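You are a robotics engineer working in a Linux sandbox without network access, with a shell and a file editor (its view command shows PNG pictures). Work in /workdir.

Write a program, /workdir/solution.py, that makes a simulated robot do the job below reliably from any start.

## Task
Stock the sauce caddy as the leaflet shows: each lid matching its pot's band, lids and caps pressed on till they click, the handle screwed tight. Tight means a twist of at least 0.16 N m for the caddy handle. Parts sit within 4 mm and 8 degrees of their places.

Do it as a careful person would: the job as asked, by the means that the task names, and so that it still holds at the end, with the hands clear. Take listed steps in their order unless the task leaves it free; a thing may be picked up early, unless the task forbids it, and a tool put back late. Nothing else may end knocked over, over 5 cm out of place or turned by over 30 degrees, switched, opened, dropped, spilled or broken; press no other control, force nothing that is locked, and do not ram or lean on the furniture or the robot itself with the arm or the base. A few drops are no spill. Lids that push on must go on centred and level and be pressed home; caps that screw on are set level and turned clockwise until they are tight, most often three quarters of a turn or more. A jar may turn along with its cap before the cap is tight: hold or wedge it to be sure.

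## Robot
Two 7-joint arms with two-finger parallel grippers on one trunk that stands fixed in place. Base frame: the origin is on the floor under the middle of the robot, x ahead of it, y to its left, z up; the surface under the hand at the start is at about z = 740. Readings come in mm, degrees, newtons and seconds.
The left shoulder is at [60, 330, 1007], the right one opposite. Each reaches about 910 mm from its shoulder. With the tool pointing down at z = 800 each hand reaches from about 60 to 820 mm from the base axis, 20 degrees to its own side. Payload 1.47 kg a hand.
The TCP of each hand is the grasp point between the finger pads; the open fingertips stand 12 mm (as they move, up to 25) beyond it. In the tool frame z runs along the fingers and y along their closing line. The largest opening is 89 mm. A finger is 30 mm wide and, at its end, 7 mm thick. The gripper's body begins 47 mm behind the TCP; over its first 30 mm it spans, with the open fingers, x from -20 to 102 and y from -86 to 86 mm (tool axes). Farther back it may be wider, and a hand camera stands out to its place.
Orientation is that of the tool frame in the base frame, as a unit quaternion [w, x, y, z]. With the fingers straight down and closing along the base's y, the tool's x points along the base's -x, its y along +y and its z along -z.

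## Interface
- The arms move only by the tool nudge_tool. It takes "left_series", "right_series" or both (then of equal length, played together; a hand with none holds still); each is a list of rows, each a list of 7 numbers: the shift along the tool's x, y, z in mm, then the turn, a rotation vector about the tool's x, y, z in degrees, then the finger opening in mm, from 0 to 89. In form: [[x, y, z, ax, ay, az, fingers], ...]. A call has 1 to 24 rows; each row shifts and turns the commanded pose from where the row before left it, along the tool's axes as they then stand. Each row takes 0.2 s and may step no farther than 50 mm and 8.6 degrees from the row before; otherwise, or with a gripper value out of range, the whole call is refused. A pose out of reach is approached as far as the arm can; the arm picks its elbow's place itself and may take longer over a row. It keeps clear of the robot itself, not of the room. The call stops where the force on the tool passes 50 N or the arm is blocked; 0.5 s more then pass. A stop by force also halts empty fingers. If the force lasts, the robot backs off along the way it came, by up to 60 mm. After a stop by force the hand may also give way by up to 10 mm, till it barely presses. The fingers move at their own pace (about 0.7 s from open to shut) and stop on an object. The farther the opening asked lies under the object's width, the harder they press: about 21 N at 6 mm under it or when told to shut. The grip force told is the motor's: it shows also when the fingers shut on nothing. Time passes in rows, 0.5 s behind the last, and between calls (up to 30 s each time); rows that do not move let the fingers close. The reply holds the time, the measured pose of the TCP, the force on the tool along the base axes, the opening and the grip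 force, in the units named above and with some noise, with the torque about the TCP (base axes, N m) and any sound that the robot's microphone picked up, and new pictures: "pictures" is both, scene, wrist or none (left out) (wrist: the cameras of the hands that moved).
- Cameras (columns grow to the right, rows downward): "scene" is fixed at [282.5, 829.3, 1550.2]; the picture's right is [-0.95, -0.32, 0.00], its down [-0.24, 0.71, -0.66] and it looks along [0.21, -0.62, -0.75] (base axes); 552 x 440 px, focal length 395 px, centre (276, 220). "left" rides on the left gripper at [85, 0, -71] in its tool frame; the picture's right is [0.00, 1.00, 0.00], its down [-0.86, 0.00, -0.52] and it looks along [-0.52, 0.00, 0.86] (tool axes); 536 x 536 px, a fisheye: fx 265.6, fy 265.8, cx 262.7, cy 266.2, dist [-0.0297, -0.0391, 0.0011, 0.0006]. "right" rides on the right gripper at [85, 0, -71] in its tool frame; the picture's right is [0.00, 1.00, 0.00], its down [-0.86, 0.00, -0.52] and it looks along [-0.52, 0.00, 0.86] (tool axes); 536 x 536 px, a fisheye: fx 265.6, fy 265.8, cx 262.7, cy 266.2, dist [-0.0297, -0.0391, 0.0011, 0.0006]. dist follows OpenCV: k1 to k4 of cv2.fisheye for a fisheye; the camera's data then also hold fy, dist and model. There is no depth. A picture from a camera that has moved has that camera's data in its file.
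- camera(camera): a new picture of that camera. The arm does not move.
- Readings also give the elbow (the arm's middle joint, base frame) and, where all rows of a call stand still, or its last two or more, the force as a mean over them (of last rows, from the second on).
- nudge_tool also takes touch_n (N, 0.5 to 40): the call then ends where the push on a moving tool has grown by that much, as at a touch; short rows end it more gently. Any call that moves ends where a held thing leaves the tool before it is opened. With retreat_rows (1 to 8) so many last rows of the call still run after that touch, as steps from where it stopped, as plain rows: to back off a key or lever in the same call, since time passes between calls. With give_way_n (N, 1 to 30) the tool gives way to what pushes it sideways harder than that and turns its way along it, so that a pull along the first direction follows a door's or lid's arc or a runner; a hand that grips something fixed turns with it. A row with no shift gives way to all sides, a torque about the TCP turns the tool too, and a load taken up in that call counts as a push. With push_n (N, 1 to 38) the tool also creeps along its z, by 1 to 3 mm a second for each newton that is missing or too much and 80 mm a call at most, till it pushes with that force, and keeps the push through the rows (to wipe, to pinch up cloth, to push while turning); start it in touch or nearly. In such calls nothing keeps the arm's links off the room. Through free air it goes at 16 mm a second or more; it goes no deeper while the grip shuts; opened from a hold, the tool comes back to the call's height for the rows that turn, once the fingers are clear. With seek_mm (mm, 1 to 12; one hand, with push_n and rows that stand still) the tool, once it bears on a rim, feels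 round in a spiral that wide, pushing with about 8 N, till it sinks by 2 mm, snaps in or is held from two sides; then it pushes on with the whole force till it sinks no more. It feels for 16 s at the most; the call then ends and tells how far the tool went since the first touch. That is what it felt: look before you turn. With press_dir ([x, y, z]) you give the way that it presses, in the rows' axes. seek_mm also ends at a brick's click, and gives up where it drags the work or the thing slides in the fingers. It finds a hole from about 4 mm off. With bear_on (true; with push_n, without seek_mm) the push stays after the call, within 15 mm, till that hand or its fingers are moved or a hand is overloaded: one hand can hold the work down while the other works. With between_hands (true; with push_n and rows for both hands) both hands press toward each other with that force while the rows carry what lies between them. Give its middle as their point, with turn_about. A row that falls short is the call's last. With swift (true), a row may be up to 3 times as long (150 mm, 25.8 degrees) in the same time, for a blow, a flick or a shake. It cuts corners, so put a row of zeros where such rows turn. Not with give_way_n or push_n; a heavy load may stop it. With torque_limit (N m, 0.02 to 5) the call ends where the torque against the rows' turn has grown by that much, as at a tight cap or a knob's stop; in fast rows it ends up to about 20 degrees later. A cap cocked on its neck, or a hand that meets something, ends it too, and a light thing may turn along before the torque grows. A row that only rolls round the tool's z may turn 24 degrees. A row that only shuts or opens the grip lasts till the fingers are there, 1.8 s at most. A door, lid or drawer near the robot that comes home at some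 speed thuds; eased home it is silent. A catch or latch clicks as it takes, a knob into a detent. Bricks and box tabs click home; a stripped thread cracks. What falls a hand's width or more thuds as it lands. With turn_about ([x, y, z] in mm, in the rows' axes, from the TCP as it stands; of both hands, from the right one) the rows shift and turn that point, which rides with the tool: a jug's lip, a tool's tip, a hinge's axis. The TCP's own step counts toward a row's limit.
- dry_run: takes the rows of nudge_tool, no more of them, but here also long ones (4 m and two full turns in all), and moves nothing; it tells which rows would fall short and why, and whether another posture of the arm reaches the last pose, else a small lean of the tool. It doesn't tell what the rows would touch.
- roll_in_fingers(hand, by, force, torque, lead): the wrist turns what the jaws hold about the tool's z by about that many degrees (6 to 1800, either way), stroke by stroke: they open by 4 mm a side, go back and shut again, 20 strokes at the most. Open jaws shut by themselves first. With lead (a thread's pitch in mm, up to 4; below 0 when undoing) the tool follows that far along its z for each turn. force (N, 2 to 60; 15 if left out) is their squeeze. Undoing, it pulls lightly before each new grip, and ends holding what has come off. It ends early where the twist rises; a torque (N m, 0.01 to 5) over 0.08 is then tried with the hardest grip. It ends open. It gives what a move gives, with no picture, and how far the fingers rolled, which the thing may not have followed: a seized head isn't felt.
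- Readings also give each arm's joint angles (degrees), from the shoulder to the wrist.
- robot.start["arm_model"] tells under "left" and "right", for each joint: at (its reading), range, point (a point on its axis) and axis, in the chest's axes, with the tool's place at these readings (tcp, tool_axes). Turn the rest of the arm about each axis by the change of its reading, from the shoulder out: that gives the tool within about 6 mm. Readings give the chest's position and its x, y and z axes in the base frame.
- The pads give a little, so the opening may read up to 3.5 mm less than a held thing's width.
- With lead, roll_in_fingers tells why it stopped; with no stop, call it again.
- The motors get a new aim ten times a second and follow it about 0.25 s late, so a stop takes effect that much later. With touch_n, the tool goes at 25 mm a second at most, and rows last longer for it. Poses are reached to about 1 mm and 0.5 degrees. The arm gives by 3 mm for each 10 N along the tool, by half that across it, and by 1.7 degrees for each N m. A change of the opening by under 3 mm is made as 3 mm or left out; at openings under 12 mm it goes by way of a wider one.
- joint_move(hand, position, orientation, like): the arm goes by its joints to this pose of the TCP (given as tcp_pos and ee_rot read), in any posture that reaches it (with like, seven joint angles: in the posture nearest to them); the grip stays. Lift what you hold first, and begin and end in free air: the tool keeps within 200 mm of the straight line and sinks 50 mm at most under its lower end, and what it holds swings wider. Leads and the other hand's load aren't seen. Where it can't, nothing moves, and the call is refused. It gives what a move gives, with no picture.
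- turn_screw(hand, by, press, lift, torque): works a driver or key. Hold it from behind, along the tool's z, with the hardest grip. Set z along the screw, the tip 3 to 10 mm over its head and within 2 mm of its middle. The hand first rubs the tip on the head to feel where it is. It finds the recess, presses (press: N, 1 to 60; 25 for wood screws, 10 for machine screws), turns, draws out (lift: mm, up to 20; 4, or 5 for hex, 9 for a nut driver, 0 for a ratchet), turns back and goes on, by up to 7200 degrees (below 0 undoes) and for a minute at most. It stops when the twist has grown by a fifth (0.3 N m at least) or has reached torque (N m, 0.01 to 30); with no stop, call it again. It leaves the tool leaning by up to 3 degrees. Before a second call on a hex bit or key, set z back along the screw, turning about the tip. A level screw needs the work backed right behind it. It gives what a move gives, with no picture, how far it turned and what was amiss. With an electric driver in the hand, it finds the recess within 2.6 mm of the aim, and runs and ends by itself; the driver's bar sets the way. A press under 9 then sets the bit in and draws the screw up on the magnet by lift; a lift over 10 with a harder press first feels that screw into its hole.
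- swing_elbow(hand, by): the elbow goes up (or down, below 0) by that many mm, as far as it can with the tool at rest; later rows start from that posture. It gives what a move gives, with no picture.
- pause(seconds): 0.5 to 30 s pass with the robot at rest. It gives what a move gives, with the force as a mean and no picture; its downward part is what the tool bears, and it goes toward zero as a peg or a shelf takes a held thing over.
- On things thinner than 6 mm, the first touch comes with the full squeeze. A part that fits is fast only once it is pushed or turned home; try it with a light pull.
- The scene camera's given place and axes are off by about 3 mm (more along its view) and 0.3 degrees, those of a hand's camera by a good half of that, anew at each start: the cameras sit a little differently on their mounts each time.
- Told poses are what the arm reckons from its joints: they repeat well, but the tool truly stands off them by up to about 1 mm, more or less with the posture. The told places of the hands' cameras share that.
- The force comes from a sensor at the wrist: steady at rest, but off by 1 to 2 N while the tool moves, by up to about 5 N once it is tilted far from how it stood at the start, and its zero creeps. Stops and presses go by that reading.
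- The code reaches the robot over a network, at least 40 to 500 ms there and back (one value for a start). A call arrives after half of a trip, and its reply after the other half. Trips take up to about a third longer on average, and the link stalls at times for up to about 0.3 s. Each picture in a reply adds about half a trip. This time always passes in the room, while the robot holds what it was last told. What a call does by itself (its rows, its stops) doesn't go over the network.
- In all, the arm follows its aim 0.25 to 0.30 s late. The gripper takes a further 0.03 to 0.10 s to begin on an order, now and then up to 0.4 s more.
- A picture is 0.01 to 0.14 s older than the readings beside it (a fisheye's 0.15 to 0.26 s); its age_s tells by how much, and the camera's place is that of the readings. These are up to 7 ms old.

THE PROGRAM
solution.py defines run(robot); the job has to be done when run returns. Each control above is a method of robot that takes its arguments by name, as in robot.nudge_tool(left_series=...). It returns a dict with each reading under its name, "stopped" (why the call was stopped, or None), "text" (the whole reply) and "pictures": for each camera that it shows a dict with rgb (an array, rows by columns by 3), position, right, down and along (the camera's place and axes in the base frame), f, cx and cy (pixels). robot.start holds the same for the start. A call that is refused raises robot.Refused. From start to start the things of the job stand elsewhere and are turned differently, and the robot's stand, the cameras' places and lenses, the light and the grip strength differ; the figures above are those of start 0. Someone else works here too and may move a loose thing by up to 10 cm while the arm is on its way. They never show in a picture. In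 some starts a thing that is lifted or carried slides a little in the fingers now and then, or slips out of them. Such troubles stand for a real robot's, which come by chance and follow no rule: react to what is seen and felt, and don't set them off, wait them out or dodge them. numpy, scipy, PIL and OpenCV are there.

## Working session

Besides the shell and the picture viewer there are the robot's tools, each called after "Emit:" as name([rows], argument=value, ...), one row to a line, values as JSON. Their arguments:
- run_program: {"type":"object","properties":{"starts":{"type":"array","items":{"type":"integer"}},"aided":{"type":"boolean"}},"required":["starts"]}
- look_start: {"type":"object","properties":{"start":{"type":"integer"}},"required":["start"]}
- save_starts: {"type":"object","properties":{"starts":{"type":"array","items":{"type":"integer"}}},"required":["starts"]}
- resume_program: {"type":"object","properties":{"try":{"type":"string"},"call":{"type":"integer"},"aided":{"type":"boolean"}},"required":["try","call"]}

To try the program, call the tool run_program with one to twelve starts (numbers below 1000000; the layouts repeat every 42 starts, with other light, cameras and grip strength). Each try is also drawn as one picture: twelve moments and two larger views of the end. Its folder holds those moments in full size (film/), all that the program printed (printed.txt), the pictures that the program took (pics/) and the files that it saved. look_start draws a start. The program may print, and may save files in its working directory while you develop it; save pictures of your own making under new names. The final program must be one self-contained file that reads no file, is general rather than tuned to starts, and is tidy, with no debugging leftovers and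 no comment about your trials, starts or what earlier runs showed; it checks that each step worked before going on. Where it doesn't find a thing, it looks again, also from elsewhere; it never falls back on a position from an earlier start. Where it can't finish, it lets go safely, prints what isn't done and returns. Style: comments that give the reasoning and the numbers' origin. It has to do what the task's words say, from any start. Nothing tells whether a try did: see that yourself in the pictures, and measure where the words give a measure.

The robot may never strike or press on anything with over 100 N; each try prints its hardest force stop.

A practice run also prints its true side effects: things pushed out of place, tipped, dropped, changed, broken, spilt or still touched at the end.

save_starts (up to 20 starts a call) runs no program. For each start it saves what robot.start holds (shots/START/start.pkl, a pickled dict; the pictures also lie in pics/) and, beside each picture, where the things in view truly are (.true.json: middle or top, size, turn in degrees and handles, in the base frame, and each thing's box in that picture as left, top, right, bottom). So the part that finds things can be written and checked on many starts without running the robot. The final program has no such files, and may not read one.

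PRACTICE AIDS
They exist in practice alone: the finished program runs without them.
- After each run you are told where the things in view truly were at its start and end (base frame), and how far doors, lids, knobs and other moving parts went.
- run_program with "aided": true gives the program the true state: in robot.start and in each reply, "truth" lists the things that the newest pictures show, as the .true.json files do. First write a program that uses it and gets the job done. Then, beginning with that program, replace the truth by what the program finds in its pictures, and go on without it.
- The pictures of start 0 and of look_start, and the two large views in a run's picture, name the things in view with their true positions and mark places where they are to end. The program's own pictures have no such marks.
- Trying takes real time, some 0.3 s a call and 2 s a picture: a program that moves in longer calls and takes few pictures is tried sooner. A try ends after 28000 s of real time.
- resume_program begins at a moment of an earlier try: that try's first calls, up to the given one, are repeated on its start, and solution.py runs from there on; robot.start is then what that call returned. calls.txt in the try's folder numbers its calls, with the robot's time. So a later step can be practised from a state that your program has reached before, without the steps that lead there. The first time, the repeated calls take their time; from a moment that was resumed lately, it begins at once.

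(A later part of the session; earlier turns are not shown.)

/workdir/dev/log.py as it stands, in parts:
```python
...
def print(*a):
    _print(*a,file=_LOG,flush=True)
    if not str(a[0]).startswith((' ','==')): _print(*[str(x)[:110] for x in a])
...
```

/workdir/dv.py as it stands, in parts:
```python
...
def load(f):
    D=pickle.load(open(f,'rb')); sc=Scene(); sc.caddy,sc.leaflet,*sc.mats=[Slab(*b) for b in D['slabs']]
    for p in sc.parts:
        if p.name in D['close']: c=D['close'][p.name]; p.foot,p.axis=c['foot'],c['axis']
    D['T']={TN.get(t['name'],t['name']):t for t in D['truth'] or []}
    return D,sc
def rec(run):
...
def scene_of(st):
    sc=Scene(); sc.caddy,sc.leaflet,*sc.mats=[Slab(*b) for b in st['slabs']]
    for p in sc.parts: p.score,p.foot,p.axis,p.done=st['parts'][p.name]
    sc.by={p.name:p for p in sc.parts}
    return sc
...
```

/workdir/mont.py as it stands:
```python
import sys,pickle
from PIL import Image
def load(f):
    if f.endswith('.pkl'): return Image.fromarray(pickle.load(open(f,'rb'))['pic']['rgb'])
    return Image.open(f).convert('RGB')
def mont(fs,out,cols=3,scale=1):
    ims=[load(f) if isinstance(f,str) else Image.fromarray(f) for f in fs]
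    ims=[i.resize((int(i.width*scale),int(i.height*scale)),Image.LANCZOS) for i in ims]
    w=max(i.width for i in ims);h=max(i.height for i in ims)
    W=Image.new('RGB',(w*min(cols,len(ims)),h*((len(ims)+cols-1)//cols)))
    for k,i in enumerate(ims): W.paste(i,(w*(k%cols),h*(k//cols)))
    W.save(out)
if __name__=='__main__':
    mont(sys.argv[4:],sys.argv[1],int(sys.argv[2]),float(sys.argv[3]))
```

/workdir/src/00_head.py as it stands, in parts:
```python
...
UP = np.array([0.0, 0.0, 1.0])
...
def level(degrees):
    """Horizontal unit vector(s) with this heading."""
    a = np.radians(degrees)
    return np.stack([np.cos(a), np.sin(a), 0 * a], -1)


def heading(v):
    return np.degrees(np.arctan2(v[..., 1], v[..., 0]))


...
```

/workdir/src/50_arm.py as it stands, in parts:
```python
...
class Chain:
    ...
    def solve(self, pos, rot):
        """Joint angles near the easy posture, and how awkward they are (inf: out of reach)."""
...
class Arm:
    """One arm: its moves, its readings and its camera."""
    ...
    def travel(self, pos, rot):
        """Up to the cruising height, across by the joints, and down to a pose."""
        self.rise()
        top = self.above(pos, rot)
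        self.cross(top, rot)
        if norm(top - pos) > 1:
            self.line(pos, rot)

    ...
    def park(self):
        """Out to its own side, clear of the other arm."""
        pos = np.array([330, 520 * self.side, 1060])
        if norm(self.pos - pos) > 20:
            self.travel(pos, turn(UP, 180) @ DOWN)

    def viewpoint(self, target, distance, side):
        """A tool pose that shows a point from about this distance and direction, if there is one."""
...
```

Emit:
run_program(starts=[42,44,47,50], aided=true)

```text
start 42: the program ran to its end; ended at 1692 s after 772 calls; force stops 0; side effects: none; picture: runs/021_start42/film.png
truly, at the start (base frame, mm): sauce caddy middle [578.0, 130.0, 760.0], turned -90.0 degrees; carrot pot middle [398.0, 483.0, 773.0], turned -90.0 degrees; celery pot middle [528.0, 515.0, 773.0], turned 147.0 degrees; onion pot middle [396.0, -287.0, 773.0], turned -140.0 degrees; garlic pot middle [513.0, -100.0, 773.0], turned -90.0 degrees; tomato pot middle [597.0, 371.0, 773.0], turned -110.0 degrees; walnut pot middle [435.0, -180.0, 773.0], turned -90.0 degrees; oil cruet middle [741.0, 317.0, 787.0], turned -90.0 degrees; vinegar cruet middle [782.0, -126.0, 760.0], turned 87.0 degrees; small salt shaker middle [593.0, 480.0, 783.0], turned -90.0 degrees; small pepper shaker middle [587.0, -190.0, 783.0], turned 134.0 degrees; orange pot lid middle [513.0, 440.0, 756.0], turned -90.0 degrees; green pot lid middle [435.0, 360.0, 756.0], turned -90.0 degrees; white pot lid middle [513.0, -180.0, 756.0], turned -90.0 degrees; yellow pot lid middle [401.0, -47.0, 752.0], turned 158.0 degrees; red pot lid middle [415.0, 564.0, 754.0], turned -43.0 degrees
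truly, at the end (base frame, mm): sauce caddy middle [578.0, 130.0, 760.0], turned -90.0 degrees; carrot pot middle [508.0, 241.0, 771.0], turned -119.0 degrees; celery pot middle [508.0, 167.0, 771.0], turned 102.0 degrees; onion pot middle [507.0, 93.0, 771.0], turned -109.0 degrees; garlic pot middle [508.0, 19.0, 771.0], turned -76.0 degrees; tomato pot middle [582.0, 240.0, 771.0], turned -109.0 degrees; walnut pot middle [582.0, 20.0, 771.0], turned -90.0 degrees; oil cruet middle [654.0, 240.0, 795.0], turned -45.0 degrees; vinegar cruet middle [653.0, 19.0, 795.0], turned 146.0 degrees; small salt shaker middle [653.0, 175.0, 781.0], turned -119.0 degrees; small pepper shaker middle [654.0, 85.0, 781.0], turned 148.0 degrees; orange pot lid middle [508.0, 241.0, 792.0], turned -105.0 degrees; green pot lid middle [508.0, 167.0, 792.0], turned -105.0 degrees; white pot lid middle [507.0, 93.0, 792.0], turned -75.0 degrees; yellow pot lid middle [508.0, 19.0, 792.0], turned -172.0 degrees; red pot lid middle [582.0, 240.0, 792.0], turned -164.0 degrees
oil cap: it did not go onto its seat
handle: stopped in row 5 (right hand): the held thing left the tool; the commanded pose is now the measured on
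The caddy is stocked.
END 772 1652.5930168628693 148.645363775

start 44: the program ran to its end; ended at 1706 s after 762 calls; force stops 0; side effects: none; picture: runs/021_start44/film.png
truly, at the start (base frame, mm): sauce caddy middle [617.0, 83.0, 760.0], turned -3.0 degrees; carrot pot middle [423.0, 388.0, 773.0], turned -114.0 degrees; celery pot middle [590.0, 336.0, 773.0], turned 166.0 degrees; onion pot middle [379.0, -227.0, 769.0], turned 38.0 degrees; garlic pot middle [511.0, -92.0, 770.0], turned -71.0 degrees; tomato pot middle [509.0, 221.0, 764.0], turned -3.0 degrees; walnut pot middle [470.0, -233.0, 773.0], turned -71.0 degrees; oil cruet middle [611.0, 421.0, 797.0], turned 156.0 degrees; vinegar cruet middle [738.0, -367.0, 787.0], turned -102.0 degrees; small salt shaker middle [528.0, 440.0, 783.0], turned -117.0 degrees; small pepper shaker middle [598.0, -303.0, 783.0], turned 127.0 degrees; orange pot lid middle [565.0, 521.0, 754.0], turned -103.0 degrees; green pot lid middle [400.0, 275.0, 753.0], turned 166.0 degrees; white pot lid middle [603.0, -210.0, 756.0], turned -135.0 degrees; yellow pot lid middle [427.0, -125.0, 756.0], turned -171.0 degrees; red pot lid middle [453.0, 465.0, 756.0], turned 86.0 degrees
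truly, at the end (base frame, mm): sauce caddy middle [618.0, 83.0, 760.0], turned -3.0 degrees; carrot pot middle [503.0, 17.0, 771.0], turned -159.0 degrees; celery pot middle [578.0, 14.0, 771.0], turned 91.0 degrees; onion pot middle [651.0, 10.0, 771.0], turned 172.0 degrees; garlic pot middle [725.0, 5.0, 771.0], turned -132.0 degrees; tomato pot middle [508.0, 92.0, 771.0], turned -12.0 degrees; walnut pot middle [729.0, 80.0, 771.0], turned -71.0 degrees; oil cruet middle [512.0, 164.0, 795.0], turned 125.0 degrees; vinegar cruet middle [733.0, 151.0, 795.0], turned -85.0 degrees; small salt shaker middle [577.0, 161.0, 781.0], turned -132.0 degrees; small pepper shaker middle [667.0, 155.0, 781.0], turned 172.0 degrees; orange pot lid middle [503.0, 17.0, 792.0], turned 138.0 degrees; green pot lid middle [578.0, 14.0, 792.0], turned 151.0 degrees; white pot lid middle [651.0, 10.0, 792.0], turned -136.0 degrees; yellow pot lid middle [725.0, 5.0, 792.0], turned -155.0 degrees; red pot lid middle [508.0, 92.0, 792.0], turned 57.0 degrees
The caddy is stocked.
END 762 1629.1635863780975 141.521547966

start 47: the program ran to its end; ended at 1339 s after 671 calls; force stops 0; side effects: none; picture: runs/021_start47/film.png
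truly, at the start (base frame, mm): sauce caddy middle [428.0, -20.0, 760.0], turned -90.0 degrees; carrot pot middle [297.0, 286.0, 773.0], turned -85.0 degrees; celery pot middle [319.0, 396.0, 773.0], turned -83.0 degrees; onion pot middle [446.0, -435.0, 773.0], turned -168.0 degrees; garlic pot middle [270.0, -419.0, 773.0], turned 168.0 degrees; tomato pot middle [382.0, 213.0, 773.0], turned -85.0 degrees; walnut pot middle [285.0, -330.0, 773.0], turned -90.0 degrees; oil cruet middle [567.0, 264.0, 797.0], turned 24.0 degrees; vinegar cruet middle [585.0, -277.0, 787.0], turned -87.0 degrees; small salt shaker middle [451.0, 340.0, 783.0], turned -85.0 degrees; small pepper shaker middle [441.0, -316.0, 783.0], turned -11.0 degrees; orange pot lid middle [375.0, 293.0, 756.0], turned -85.0 degrees; green pot lid middle [253.0, 200.0, 753.0], turned -51.0 degrees; white pot lid middle [357.0, -356.0, 756.0], turned 166.0 degrees; yellow pot lid middle [252.0, -229.0, 756.0], turned 17.0 degrees; red pot lid middle [240.0, 386.0, 753.0], turned 86.0 degrees
truly, at the end (base frame, mm): sauce caddy middle [428.0, -19.0, 760.0], turned -90.0 degrees; carrot pot middle [358.0, 92.0, 771.0], turned -129.0 degrees; celery pot middle [358.0, 18.0, 771.0], turned -128.0 degrees; onion pot middle [358.0, -56.0, 771.0], turned -97.0 degrees; garlic pot middle [358.0, -130.0, 771.0], turned -117.0 degrees; tomato pot middle [432.0, 91.0, 771.0], turned -100.0 degrees; walnut pot middle [431.0, -130.0, 771.0], turned -75.0 degrees; oil cruet middle [504.0, 92.0, 795.0], turned -22.0 degrees; vinegar cruet middle [504.0, -130.0, 795.0], turned -118.0 degrees; small salt shaker middle [503.0, 25.0, 781.0], turned -98.0 degrees; small pepper shaker middle [504.0, -64.0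, 781.0], turned 19.0 degrees; orange pot lid middle [358.0, 92.0, 792.0], turned -130.0 degrees; green pot lid middle [358.0, 18.0, 792.0], turned 175.0 degrees; white pot lid middle [358.0, -56.0, 792.0], turned -167.0 degrees; yellow pot lid middle [358.0, -130.0, 792.0], turned 48.0 degrees; red pot lid middle [432.0, 91.0, 792.0], turned -4.0 degrees
The caddy is stocked.
END 671 1295.2186608314514 107.312425927

start 50: the program crashed; ended at 1492 s after 807 calls; force stops 8, the hardest at 74 N; side effects: none; picture: runs/021_start50/film.png
truly, at the start (base frame, mm): sauce caddy middle [535.0, 194.0, 760.0], turned -91.0 degrees; carrot pot middle [385.0, 490.0, 773.0], turned -90.0 degrees; celery pot middle [468.0, 600.0, 773.0], turned -165.0 degrees; onion pot middle [354.0, -307.0, 764.0], turned -174.0 degrees; garlic pot middle [466.0, -25.0, 773.0], turned 15.0 degrees; tomato pot middle [480.0, 397.0, 773.0], turned 46.0 degrees; walnut pot middle [336.0, -178.0, 773.0], turned -89.0 degrees; oil cruet middle [718.0, 678.0, 760.0], turned 138.0 degrees; vinegar cruet middle [723.0, -213.0, 760.0], turned 89.0 degrees; small salt shaker middle [543.0, 530.0, 783.0], turned -90.0 degrees; small pepper shaker middle [513.0, -213.0, 783.0], turned -43.0 degrees; orange pot lid middle [553.0, 618.0, 755.0], turned -89.0 degrees; green pot lid middle [345.0, 387.0, 754.0], turned 117.0 degrees; white pot lid middle [449.0, -138.0, 756.0], turned -91.0 degrees; yellow pot lid middle [360.0, -9.0, 755.0], turned -11.0 degrees; red pot lid middle [364.0, 587.0, 756.0], turned 80.0 degrees
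truly, at the end (base frame, mm): sauce caddy middle [536.0, 194.0, 760.0], turned -91.0 degrees; carrot pot middle [467.0, 306.0, 771.0], turned -104.0 degrees; garlic pot middle [464.0, 85.0, 771.0], turned 15.0 degrees; tomato pot middle [541.0, 306.0, 771.0], turned 146.0 degrees; walnut pot middle [538.0, 84.0, 771.0], turned -90.0 degrees; oil cruet middle [613.0, 305.0, 795.0], turned 0.0 degrees; vinegar cruet middle [609.0, 82.0, 795.0], turned 94.0 degrees; small salt shaker middle [611.0, 238.0, 781.0], turned -98.0 degrees; small pepper shaker middle [610.0, 149.0, 781.0], turned 2.0 degrees; orange pot lid middle [467.0, 306.0, 792.0], turned -180.0 degrees; green pot lid middle [466.0, 232.0, 792.0], turned 98.0 degrees; yellow pot lid middle [464.0, 85.0, 792.0], turned -57.0 degrees; red pot lid middle [541.0, 306.0, 792.0], turned 65.0 degrees; brown pot lid middle [538.0, 84.0, 792.0], turned -91.0 degrees; gold cruet cap middle [613.0, 305.0, 841.0], turned 173.0 degrees; black cruet cap middle [357.0, -112.0, 759.0], turned 80.0 degrees
its limit at 58 N (the readings are from after
vinegar cap: stopped (right hand): the force on the tool passed its limit at 67 N (the readings are from after
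vinegar cap: stopped (right hand): the force on the tool passed its limit at 58 N (the readings are from after
vinegar cap: stopped (right hand): the force on the tool passed its limit at 74 N (the readings are from after
handle: stopped (right hand): the force on the tool passed its limit at 64 N (the readings are from after the 
handle: stopped (right hand): the force on the tool passed its limit at 63 N (the readings are from after the 
handle: stopped (right hand): the force on the tool passed its limit at 74 N (the readings are from after the 
handle: stopped (left hand): the held thing left the tool; the commanded pose is now the measured one
END 807 1455.335918188095 188.543297466
Traceback (most recent call last):
  File "solution.py", line 1572, in run
    try: _run(robot)
         ~~~~^^^^^^^
  File "solution.py", line 1473, in run
    stocker.stock(part)
    ~~~~~~~~~~~~~^^^^^^
  File "solution.py", line 1495, in <lambda>
    orig=getattr(cls,name); setattr(cls,name,lambda self,*a,**k:f(orig,self,*a,**k))
                                                                ~^^^^^^^^^^^^^^^^^^
  File "solution.py", line 1564, in _
    _REC.append(('stock',p.name,_N[0],_state(s.scene),[a.mount for a in s.arms])); return o(s,p,*a)
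                                                                                          ~^^^^^^^^
  File "solution.py", line 1441, in stock
    self.bring(part)
    ~~~~~~~~~~^^^^^^
  File "solution.py", line 1424, in bring
    hop = Planner(self.scene, self.arms, part).next_hop()
  File "solution.py", line 1495, in <lambda>
    orig=getattr(cls,name); setattr(cls,name,lambda self,*a,**k:f(orig,self,*a,**k))
                                                                ~^^^^^^^^^^^^^^^^^^
  File "solution.py", line 1534, in _
    h=o(s); print(f'   hop {h.arm.name} slant {90+heading(h.grip.axis[::2]):.0f} w {h.grip.width:.0f} foot {h.grip.foot} lean {angle(h.take[:,2],-UP):.0f}->{angle(h.leave[:,2],-UP):.0f} to',h.target and (h.target.foot,h.target.axis)); return h
                            ^^^^^
AttributeError: 'NoneType' object has no attribute 'arm'
```

```bash
cd /workdir; ls -la --time-style=full-iso runs/021_*/log.txt | cut -c30-; sed -n '/== oil cap/,$p' runs/021_start50/log.txt | grep -v '^        ' | cut -c1-260 | head -24; grep -n 'STOP' runs/021_start50/log.txt | cut -c1-60
```

```text
4 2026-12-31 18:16:49.636159405 +0000 runs/021_start42/log.txt
1 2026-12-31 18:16:26.356158292 +0000 runs/021_start44/log.txt
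7 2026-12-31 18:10:51.340142276 +0000 runs/021_start47/log.txt
8 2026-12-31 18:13:31.860149950 +0000 runs/021_start50/log.txt
== oil cap call 686 t 1299 cpu 169
   refit[171] oil cap True 0.54->0.54 foot [549.3 475.2 750. ] tilt 0 moved 0.2
   hop left slant 0 w 27 foot [-0.   0.  27.9] lean 0->0 to None
   glance[173] True [ 0.1 -0.1  0. ] 
       touch_n  tcp [550.  475.6 778. ] foot None F [-0.2 -0.1 -0.5] T [ 1. -3.  1.] w 38.5
   picked [-0.6  0.  28.1] -0.0 w 26.8
   grip[174] d [ 0.2 -0.1 -0.2] da [-0.  0.  0.] 
   aim[175] [611.9 305.2 831.5] d [ 0.3 -0.3  0. ]  err [-0.1  0.2  0. ] ttilt 0
   grip[176] d [ 0.1 -0.  -0.1] da [-0.  0.  0.] 
   aim[177] [611.7 305.1 831.5] d [-0.2 -0.   0. ]  err [-0.3  0.1  0. ] ttilt 0
       touch_n stop tcp [613.6 304.8 860.6] foot [613.1 304.9 832.8] F [-0.3 -0.2  0.1] T [ 4. -7.  1.] w 26.8
   glance[178] True [ 0.5 -0.2  0. ] 
       touch_n stop tcp [612.3 305.1 875.9] foot None F [-0.2 -0.3  0.4] T [ 4. -3.  2.] w 0.0
      heard snap # 725
== vinegar cap call 726 t 1353 cpu 172
      STOP # 732 stopped (right hand): the force on the tool passed its limit at 60 N (the readings are from after the stop); the commanded pose is now the measured one
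vinegar cap: stopped (right hand): the force on the tool passed its limit at 60 N (the readings are from after the stop); the commanded pose is now the measured one
== vinegar cap call 735 t 1363 cpu 172
      STOP # 740 stopped (right hand): the force on the tool passed its limit at 58 N (the readings are from after the stop); the commanded pose is now the measured one
vinegar cap: stopped (right hand): the force on the tool passed its limit at 58 N (the readings are from after the stop); the commanded pose is now the measured one
== vinegar cap call 743 t 1371 cpu 172
      STOP # 748 stopped (right hand): the force on the tool passed its limit at 67 N (the readings are from after the stop); the commanded pose is now the measured one
vinegar cap: stopped (right hand): the force on the tool passed its limit at 67 N (the readings are from after the stop); the commanded pose is now the measured one
== vinegar cap call 751 t 1378 cpu 173
93:      STOP # 183 stopped in row 4 (left hand): the held t
472:      STOP # 732 stopped (right hand): the force on the 
475:      STOP # 740 stopped (right hand): the force on the 
478:      STOP # 748 stopped (right hand): the force on the 
481:      STOP # 756 stopped (right hand): the force on the 
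484:      STOP # 764 stopped (right hand): the force on the 
487:      STOP # 768 stopped (right hand): the force on the 
490:      STOP # 772 stopped (right hand): the force on the 
493:      STOP # 776 stopped (right hand): the force on the 
503:      STOP # 797 stopped (left hand): the held thing lef
```

View /workdir/runs/021_start50/film.png

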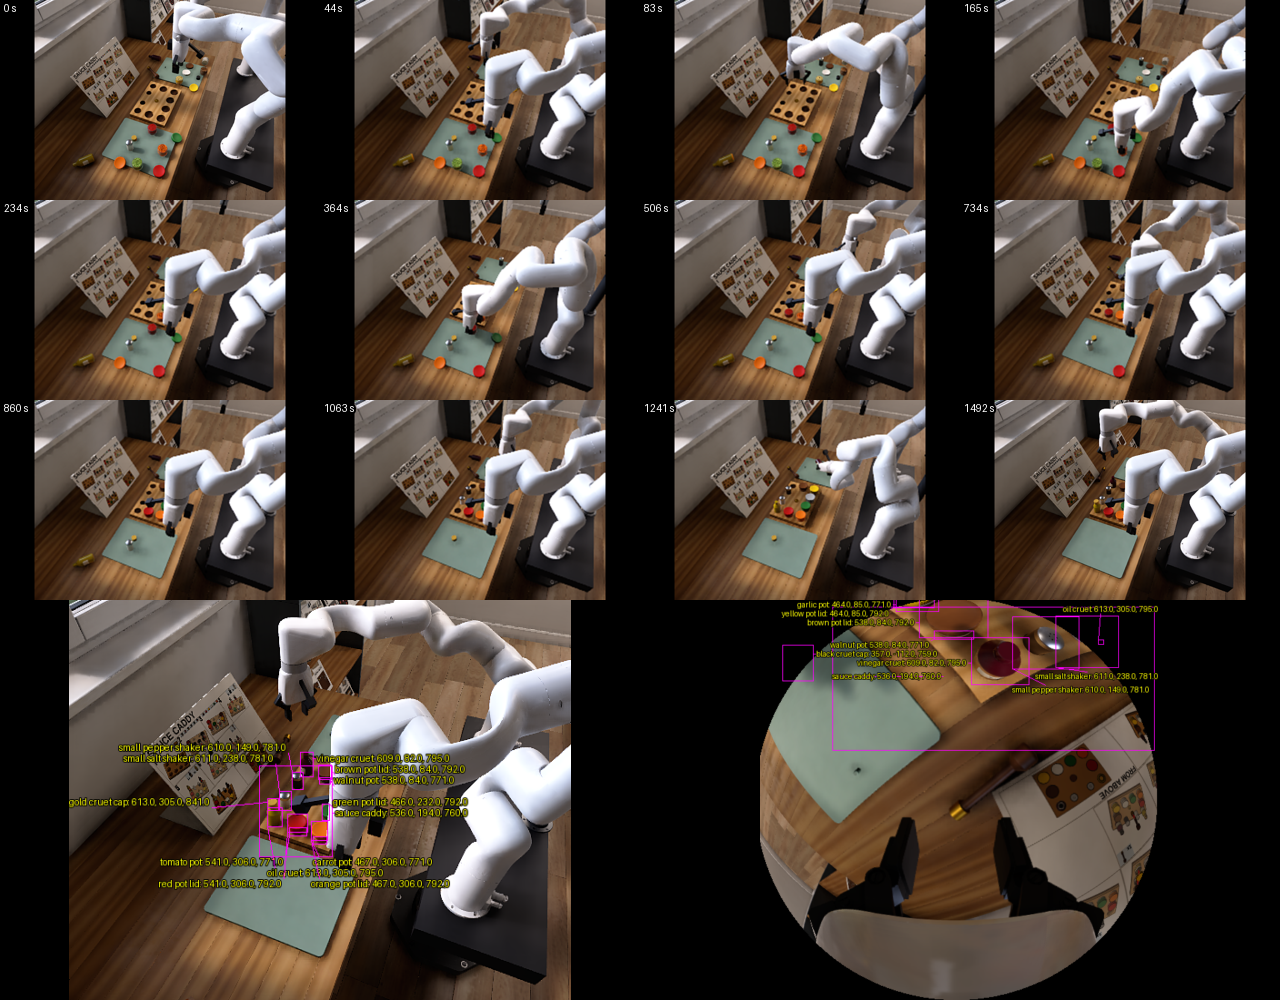

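```bash
cd /workdir; sed -n '495,$p' runs/021_start50/log.txt | cut -c1-200; cat >> dv.py <<'EOF'
class Fake:
    Refused=KeyError
    def __init__(s,n,verbose=True): s.start=pickle.load(open(f'/workdir/shots/{n%42}/start.pkl','rb')); s.r=dict(s.start,stopped=None); s.v=verbose; s.arms={}; s.log=[]
    def joint_move(s,hand,position,like,orientation):
        if s.v: print('J',hand,np.array(position).round(),np.array(like).round())
        s.log.append((hand,np.array(s.r[hand+'_joint angles']),np.array(like)))
        s.r.update({hand+'_tcp_pos':position,hand+'_ee_rot':orientation,hand+'_joint angles':like}); return s.r
    def nudge_tool(s,**k):
        hand='left' if 'left_series' in k else 'right'; p=np.array(s.r[hand+'_tcp_pos']); R=Rotation.from_quat(np.roll(s.r[hand+'_ee_rot'],-1)).as_matrix()
        for r in k[hand+'_series']: p=p+R@r[:3]; R=R@Rotation.from_rotvec(r[3:6],degrees=True).as_matrix()
        j=s.arms[hand].chain.solve(p,R)[0][0]
        if s.v: print('L',hand,p.round(),j.round())
        s.r.update({hand+'_tcp_pos':p,hand+'_ee_rot':np.roll(Rotation.from_matrix(R).as_quat(),1),hand+'_joint angles':j}); return s.r
def fake(n,sc,v=True):
    f=Fake(n,v); f.arms={h:Arm(f,h,sc) for h in('left','right')}; return f,list(f.arms.values())
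EOF
cat > /tmp/d.py <<'EOF'
import sys; sys.path.insert(0,'/workdir')
from dv import *
R,P=rec('021_start50'); r=[x for x in R if x[0]=='stock' and x[1]=='vinegar cap'][0]; sc=scene_of(r[3])
f,(l,a)=fake(50,sc); a.park(); t=sc.by['vinegar cap'].middle; print(t)
for b in (-120,0,120):
    pose=a.viewpoint(t,220,UP+.7*level(heading(t-a.chain.shoulder)+b)); print(pose); a.travel(*pose)
EOF
python3 /tmp/d.py; sed -n 726,750p runs/021_start50/calls.txt | tr '\n' ';'
```

```text
== handle call 779 t 1402 cpu 174
   refit[188] handle True 0.40->0.43 foot [722.7 -94.2 751.5] tilt 83 moved 1.3
   hop left slant -55 w 14 foot [55.6  0.  62.9] lean 28->55 to (array([388.6, 410.3, 750. ]), array([0., 0., 1.]))
        polish n1 0.45 d [ 0.8 -0.3  0. ] a 0.0
   glance[190] True [ 0.8 -0.3  0. ] 
       touch_n  tcp [662.3 -45.5 781.3] foot None F [-0.5  0.1 -0.7] T [ -5. -11.   4.] w 42.9
   picked [54.9 -0.  63.6] -54.6 w 14.1
      heard thud # 797
      STOP # 797 stopped (left hand): the held thing left the tool; the commanded pose is now the measured one
handle: stopped (left hand): the held thing left the tool; the commanded pose is now the measured one
== handle call 800 t 1434 cpu 179
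   refit[192] handle True 0.43->0.38 foot [749.1 -75.  751.2] tilt 87 moved 71.1
END 807 1455.335918188095 188.543297466
J right [ 330. -520. 1060.] [-35. -29.  -0. 129.  -0.  80. -35.]
[ 879.51 -426.75  755.61]
(array([ 804.16, -477.01,  881.91]), array([[-0.58, -0.77,  0.26],
       [-0.8 ,  0.59, -0.03],
       [-0.13, -0.22, -0.97]]))
J right [ 804. -477.  887.] [-12.  55.   0.  51.   1.  58. 115.]
L right [ 804. -477.  882.] [-12.  56.   0.  52.   1.  58. 115.]
(array([ 864.25, -424.95,  870.85]), array([[ 0.86, -0.12,  0.5 ],
       [-0.1 , -0.99, -0.06],
       [ 0.5 ,  0.  , -0.87]]))
L right [ 804. -477.  887.] [-12.  55.   0.  51.   1.  58. 115.]
J right [ 823. -448.  898.] [-9. 50.  0. 62.  1. 44. 52.]
J right [ 864. -425.  880.] [-7. 58.  0. 56.  0. 37. -0.]
L right [ 864. -425.  871.] [-7. 58.  0. 56.  0. 36. -0.]
(array([ 817.91, -360.35,  881.91]), array([[-0.38,  0.89,  0.26],
       [ 0.92,  0.4 , -0.03],
       [-0.13,  0.22, -0.97]]))
L right [ 864. -425.  880.] [-7. 58.  0. 56.  0. 37. -0.]
J right [ 830. -393.  898.] [ -5.  50.  -0.  62.  -1.  44. -52.]
J right [ 818. -360.  887.] [  -2.   55.   -0.   51.   -1.   58. -115.]
L right [ 818. -360.  882.] [  -2.   56.   -0.   52.   -1.   58. -115.]
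726 1372.8 s nudge_tool;727 1374.7 s joint_move;728 1378.5 s joint_move;729 1379.4 s nudge_tool;730 1380.5 s nudge_tool;731 1381.5 s nudge_tool;732 1383.6 s joint_move;733 1385.0 s nudge_tool;734 1385.9 s nudge_tool;735 1386.7 s nudge_tool;736 1388.9 s joint_move;737 1389.9 s nudge_tool;738 1391.0 s nudge_tool;739 1392.0 s nudge_tool;740 1394.1 s joint_move;741 1395.1 s nudge_tool;742 1396.0 s nudge_tool;743 1396.8 s nudge_tool;744 1398.9 s joint_move;745 1399.7 s nudge_tool;746 1400.8 s nudge_tool;747 1402.0 s nudge_tool;748 1404.1 s joint_move;749 1405.1 s nudge_tool;750 1406.0 s nudge_tool;
```

```bash
cd /workdir && wc -l src/* && cat build.py ed.py dv.py dev/log.py
```

```text
   65 src/00_head.py
  131 src/10_shapes.py
   36 src/15_parts.py
  160 src/20_view.py
  135 src/30_match.py
  263 src/40_scene.py
  208 src/50_arm.py
  144 src/60_plan.py
  105 src/70_job.py
  218 src/80_work.py
 1465 total
import glob,sys
# python3 build.py [extra files]: concatenates src/*.py and extras into solution.py
parts=[open(f).read().rstrip('\n') for f in sorted(glob.glob('/workdir/src/*.py'))+sys.argv[1:]]
open('/workdir/solution.py','w').write('\n\n\n'.join(parts)+'\n')
def sub(f,*pairs):
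    import glob
    p=glob.glob(f'/workdir/src/{f}*')[0] if '/' not in f else '/workdir/'+f; s=open(p).read()
    for a,b in zip(pairs[::2],pairs[1::2]):
        if isinstance(a,tuple):
            i=s.index(a[0]); j=s.index(a[1],i) if a[1] else len(s); s=s[:i]+b+s[j:]
        else:
            assert s.count(a)==1,(s.count(a),a); s=s.replace(a,b)
    open(p,'w').write(s)
# dev helpers
import subprocess,glob,pickle,time,sys,os
os.environ.setdefault('OMP_NUM_THREADS','1'); os.environ.setdefault('OPENBLAS_NUM_THREADS','1')
for _f in sorted(glob.glob('/workdir/src/*.py')): exec(compile(open(_f).read(),_f,'exec'))
from mont import mont
np.set_printoptions(precision=2,suppress=True,linewidth=200)
def SV(pic,m=np.array([0,1,0,0,0,0.])):
    tool=np.array([pic[k] for k in('right','down','along')]).T@View.AXES
    return View(pic,pic['position']-tool@View.PLACE,89,m)
def shape_of(n): return LID if 'lid' in n else POT if 'pot' in n else CAP if 'cap' in n else CRUET if 'cruet' in n else SHAKER if 'shaker' in n else HANDLE
def untone(t):
    m=np.exp(t[2]); d=t[0]/.707; e=t[1]/.408; b=(3-e)/3; return np.round(m*np.array([(3-b+d)/2,(3-b-d)/2,b])).astype(int)
def draw(v,shape,foot,axis,size=440,text=''):
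    e=shape.edges(foot[None],axis[None],v.eye,True); m=e.length>0; px,n,_=v.trace(e.points[m],e.along[m],e.over[m])
    c=(px.min(0)+px.max(0))/2; r=(px.max(0)-px.min(0)).max()/2*1.15+8; s=size/2/r
    im=cv2.warpAffine((255*(v.picture['rgb']/255)**.7).astype(np.uint8),np.array([[s,0,size/2-s*c[0]],[0,s,size/2-s*c[1]]]),(size,size),flags=cv2.INTER_CUBIC)
    for p,d in zip((px-c)*s+size/2,n):
        cv2.circle(im,tuple(np.round(p).astype(int)),1 if size>200 else 0,(0,255,255),-1)
    if text: cv2.putText(im,text,(2,12),0,.42,(255,255,255),1)
    return im
TN={'orange pot lid':'carrot lid','green pot lid':'celery lid','white pot lid':'onion lid','yellow pot lid':'garlic lid','red pot lid':'tomato lid','brown pot lid':'walnut lid','small salt shaker':'salt shaker','small pepper shaker':'pepper shaker'}
def UV(d):
    if 'rgb' not in d['pic']: d['pic']['rgb']=cv2.imread(d['file'])[...,::-1].copy()
    tool=np.array([d['pic'][k] for k in('right','down','along')]).T@View.AXES
    m=np.r_[tool.T@(d['eye']-d['p'])-View.PLACE,turn_vector(View.AXES.T@d['axes']@tool)]
    return View(d['pic'],d['p'],d['w'],m)
def load(f):
    D=pickle.load(open(f,'rb')); sc=Scene(); sc.caddy,sc.leaflet,*sc.mats=[Slab(*b) for b in D['slabs']]
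    for p in sc.parts:
        if p.name in D['close']: c=D['close'][p.name]; p.foot,p.axis=c['foot'],c['axis']
    D['T']={TN.get(t['name'],t['name']):t for t in D['truth'] or []}
    return D,sc
def rec(run):
    R,P=pickle.load(open(glob.glob(f'/workdir/runs/{run}*/rec.pkl')[0],'rb'))
    import json; d=glob.glob(f'/workdir/runs/{run}*/')[0]; J={}
    for f in glob.glob(d+'pics/*t.json'): J[f[:-4]+'png']=np.array(json.load(open(f))['position'])
    for p in P:
        if 'file' in p:
            p['file']=d+'pics/'+p['file']
            if p['file'] not in J: p['file']=min(J,key=lambda f:norm(J[f]-p['pic']['position']))
    return R,P
def scene_of(st):
    sc=Scene(); sc.caddy,sc.leaflet,*sc.mats=[Slab(*b) for b in st['slabs']]
    for p in sc.parts: p.score,p.foot,p.axis,p.done=st['parts'][p.name]
    sc.by={p.name:p for p in sc.parts}
    return sc
def crop(v,pt,r,size=400):
    c=v.project(np.array(pt,float)); s=size/2/r
    return cv2.warpAffine((255*(v.picture['rgb']/255)**.7).astype(np.uint8),np.array([[s,0,size/2-s*c[0]],[0,s,size/2-s*c[1]]]),(size,size),flags=cv2.INTER_CUBIC)
class Fake:
    Refused=KeyError
    def __init__(s,n,verbose=True): s.start=pickle.load(open(f'/workdir/shots/{n%42}/start.pkl','rb')); s.r=dict(s.start,stopped=None); s.v=verbose; s.arms={}; s.log=[]
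    def joint_move(s,hand,position,like,orientation):
        if s.v: print('J',hand,np.array(position).round(),np.array(like).round())
        s.log.append((hand,np.array(s.r[hand+'_joint angles']),np.array(like)))
        s.r.update({hand+'_tcp_pos':position,hand+'_ee_rot':orientation,hand+'_joint angles':like}); return s.r
    def nudge_tool(s,**k):
        hand='left' if 'left_series' in k else 'right'; p=np.array(s.r[hand+'_tcp_pos']); R=Rotation.from_quat(np.roll(s.r[hand+'_ee_rot'],-1)).as_matrix()
        for r in k[hand+'_series']: p=p+R@r[:3]; R=R@Rotation.from_rotvec(r[3:6],degrees=True).as_matrix()
        j=s.arms[hand].chain.solve(p,R)[0][0]
        if s.v: print('L',hand,p.round(),j.round())
        s.r.update({hand+'_tcp_pos':p,hand+'_ee_rot':np.roll(Rotation.from_matrix(R).as_quat(),1),hand+'_joint angles':j}); return s.r
def fake(n,sc,v=True):
    f=Fake(n,v); f.arms={h:Arm(f,h,sc) for h in('left','right')}; return f,list(f.arms.values())
import pickle,time,zlib
np.set_printoptions(precision=1,suppress=True,linewidth=200)
_REC=[];_T0=time.time();_TR={}
_TN={'orange pot lid':'carrot lid','green pot lid':'celery lid','white pot lid':'onion lid','yellow pot lid':'garlic lid','red pot lid':'tomato lid','brown pot lid':'walnut lid','small salt shaker':'salt shaker','small pepper shaker':'pepper shaker'}
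_N=[0];_PICS=[];_S=[None]
def _pack(v):
    if not hasattr(v,'n'): v.n=len(_PICS); _PICS.append(dict(file=v._f,pic={k:x for k,x in v.picture.items() if k!='rgb'},p=v.tcp,w=v._w,eye=v.eye,axes=v.axes))
    return v.n
def _wrap(cls,name):
    def deco(f):
        orig=getattr(cls,name); setattr(cls,name,lambda self,*a,**k:f(orig,self,*a,**k))
    return deco
def _state(sc): return dict(slabs=[(b.middle,b.axes,b.half) for b in [sc.caddy,sc.leaflet]+sc.mats],parts={p.name:(p.score,p.foot,p.axis,p.done) for p in sc.parts})
def _tr(p):
    t=_TR.get(p.name)
    return '' if t is None or p.foot is None else f" err {p.middle-t['centre']} ttilt {t['tilt']}"
@_wrap(View,'__init__')
def _(o,s,pic,tcp,w,m): s._w=w; o(s,pic,tcp,w,m)
@_wrap(Arm,'view')
def _(o,s): v=o(s); v._f=f'{_N[0]:03d}_{s.name}.png'; return v
@_wrap(Arm,'note')
def _(o,s,r):
    _N[0]+=r is not s.robot.start
    for t in r.get('truth') or []: _TR[_TN.get(t['name'],t['name'])]=t
    x=o(s,r)
    if r.get('heard'): print('      heard',r['heard'],'#',_N[0])
    if x and 'as much as was asked' not in x: print('      STOP #',_N[0],x)
    return x
@_wrap(Arm,'play')
def _(o,s,rows,**k):
    x=o(s,rows,**k); g=_S[0] and _S[0].grip
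    if set(k)-{'pictures'} or norm(s.force)>4:
        print('      ',','.join(k),'stop' if x else '', 'tcp',s.pos,'foot',g and s.pos+s.rot@g.foot,'F',s.force,'T',(s.torque*100).round(),'w',s.width)
        if 'seek_mm' in k: print('      ',[l for l in s.reply['text'].split('\n') if not l.startswith(('left','right','chest','time'))])
    return x
@_wrap(Scene,'refit')
def _(o,s,p,views,th):
    st=_state(s); old=p.middle,p.score; x=o(s,p,views,th)
    if th or not x:
        _REC.append(('refit',p.name,[_pack(v) for v in views],st,(p.foot,p.axis),_TR.get(p.name)))
        print(f'   refit[{len(_REC)-1}] {p.name} {x} {old[1]:.2f}->{p.score:.2f} foot {p.foot} tilt {angle(p.axis,UP):.0f} moved {norm(p.middle-old[0]):.1f}'+_tr(p))
    return x
@_wrap(Scene,'identify')
def _(o,s,parts,views,*a):
    _REC.append(('identify',[p.name for p in parts],[_pack(v) for v in views],_state(s),a[:2])); x=o(s,parts,views,*a)
    if not parts: return x
    print(f'   identify[{len(_REC)-1}]','; '.join(f'{p.name} {p.score:.2f} {None if p.foot is None else p.middle.astype(int)} {angle(p.axis,UP):.0f}' for p in parts),'MISSING' if x else '',*[p.name for p in x]); return x
@_wrap(Planner,'next_hop')
def _(o,s):
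    h=o(s); print(f'   hop {h.arm.name} slant {90+heading(h.grip.axis[::2]):.0f} w {h.grip.width:.0f} foot {h.grip.foot} lean {angle(h.take[:,2],-UP):.0f}->{angle(h.leave[:,2],-UP):.0f} to',h.target and (h.target.foot,h.target.axis)); return h
@_wrap(Stocker,'pick')
def _(o,s,p,*h):
    o(s,p,*h); print('   picked',s.grip.foot,f'{90+heading(s.grip.axis[::2]):.1f} w',s.grip.width)
@_wrap(Matcher,'polish')
def _(o,s,f,a,**k):
    r=o(s,f,a,**k)
    if len(s.views)<3: print(f'        polish n{len(s.views)} {r.score:.2f} d {r.foot-f} a {angle(a,r.axis):.1f}')
    return r
@_wrap(Stocker,'check_grip')
def _(o,s,p):
    arm=s.arm; g=s.grip; v=o(s,p); t=_TR.get(p.name); _REC.append(('grip',p.name,[_pack(v)],tuple(g),tuple(s.grip),t))
    print(f'   grip[{len(_REC)-1}] d {s.grip.foot-g.foot} da {np.degrees(s.grip.axis-g.axis)}',t and arm.pos+arm.rot@(s.grip.foot+s.grip.axis*p.shape.height/2)-t['centre'] if t else ''); return v
@_wrap(Scene,'fit_caddy')
def _(o,s,*a,**k):
    r=o(s,*a,**k); print(f'        caddy {r[0]:.2f}',r[1].middle[:2],f'{heading(r[1].axes[:,0]):.2f}',r[2].round(2).tolist() or ''); return r
@_wrap(Stocker,'aim')
def _(o,s,*a):
    p,views=a[-2:]; b=s.scene.seat(p); _REC.append(('aim',p.name,[_pack(v) for v in views],_state(s.scene),tuple(s.grip))); r=o(s,*a); print(f'   aim[{len(_REC)-1}]',r,'d',r-b,_tr(p.base) if p.base else ''); return r
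@_wrap(Stocker,'glance')
def _(o,s,p):
    st=_state(s.scene); f=p.foot; x=o(s,p); _REC.append(('glance',p.name,[_pack(s.arm.view())],st)); print(f'   glance[{len(_REC)-1}]',x,p.foot-f,_tr(p)); return x
@_wrap(Stocker,'screw')
def _(o,s,p):
    r=s.arm.robot; f=r.roll_in_fingers
    def g(**k): x=f(**k); print('   rolled',x.get('fingers rolled'),x[k['hand']+'_tcp_pos']); return x
    r.roll_in_fingers=g; o(s,p)
@_wrap(Stocker,'stock')
def _(o,s,p,*a):
    _S[0]=s; print(f'== {p.name} call {_N[0]} t {time.time()-_T0:.0f} cpu {time.process_time():.0f}')
    _REC.append(('stock',p.name,_N[0],_state(s.scene),[a.mount for a in s.arms])); return o(s,p,*a)
_run=run
_print=print
_LOG=open('log.txt','w')
def print(*a):
    _print(*a,file=_LOG,flush=True)
    if not str(a[0]).startswith((' ','==')): _print(*[str(x)[:110] for x in a])
def run(robot):
    try: _run(robot)
    finally:
        pickle.dump((_REC,_PICS),open('rec.pkl','wb')); print('END',_N[0],time.time()-_T0,time.process_time())
```

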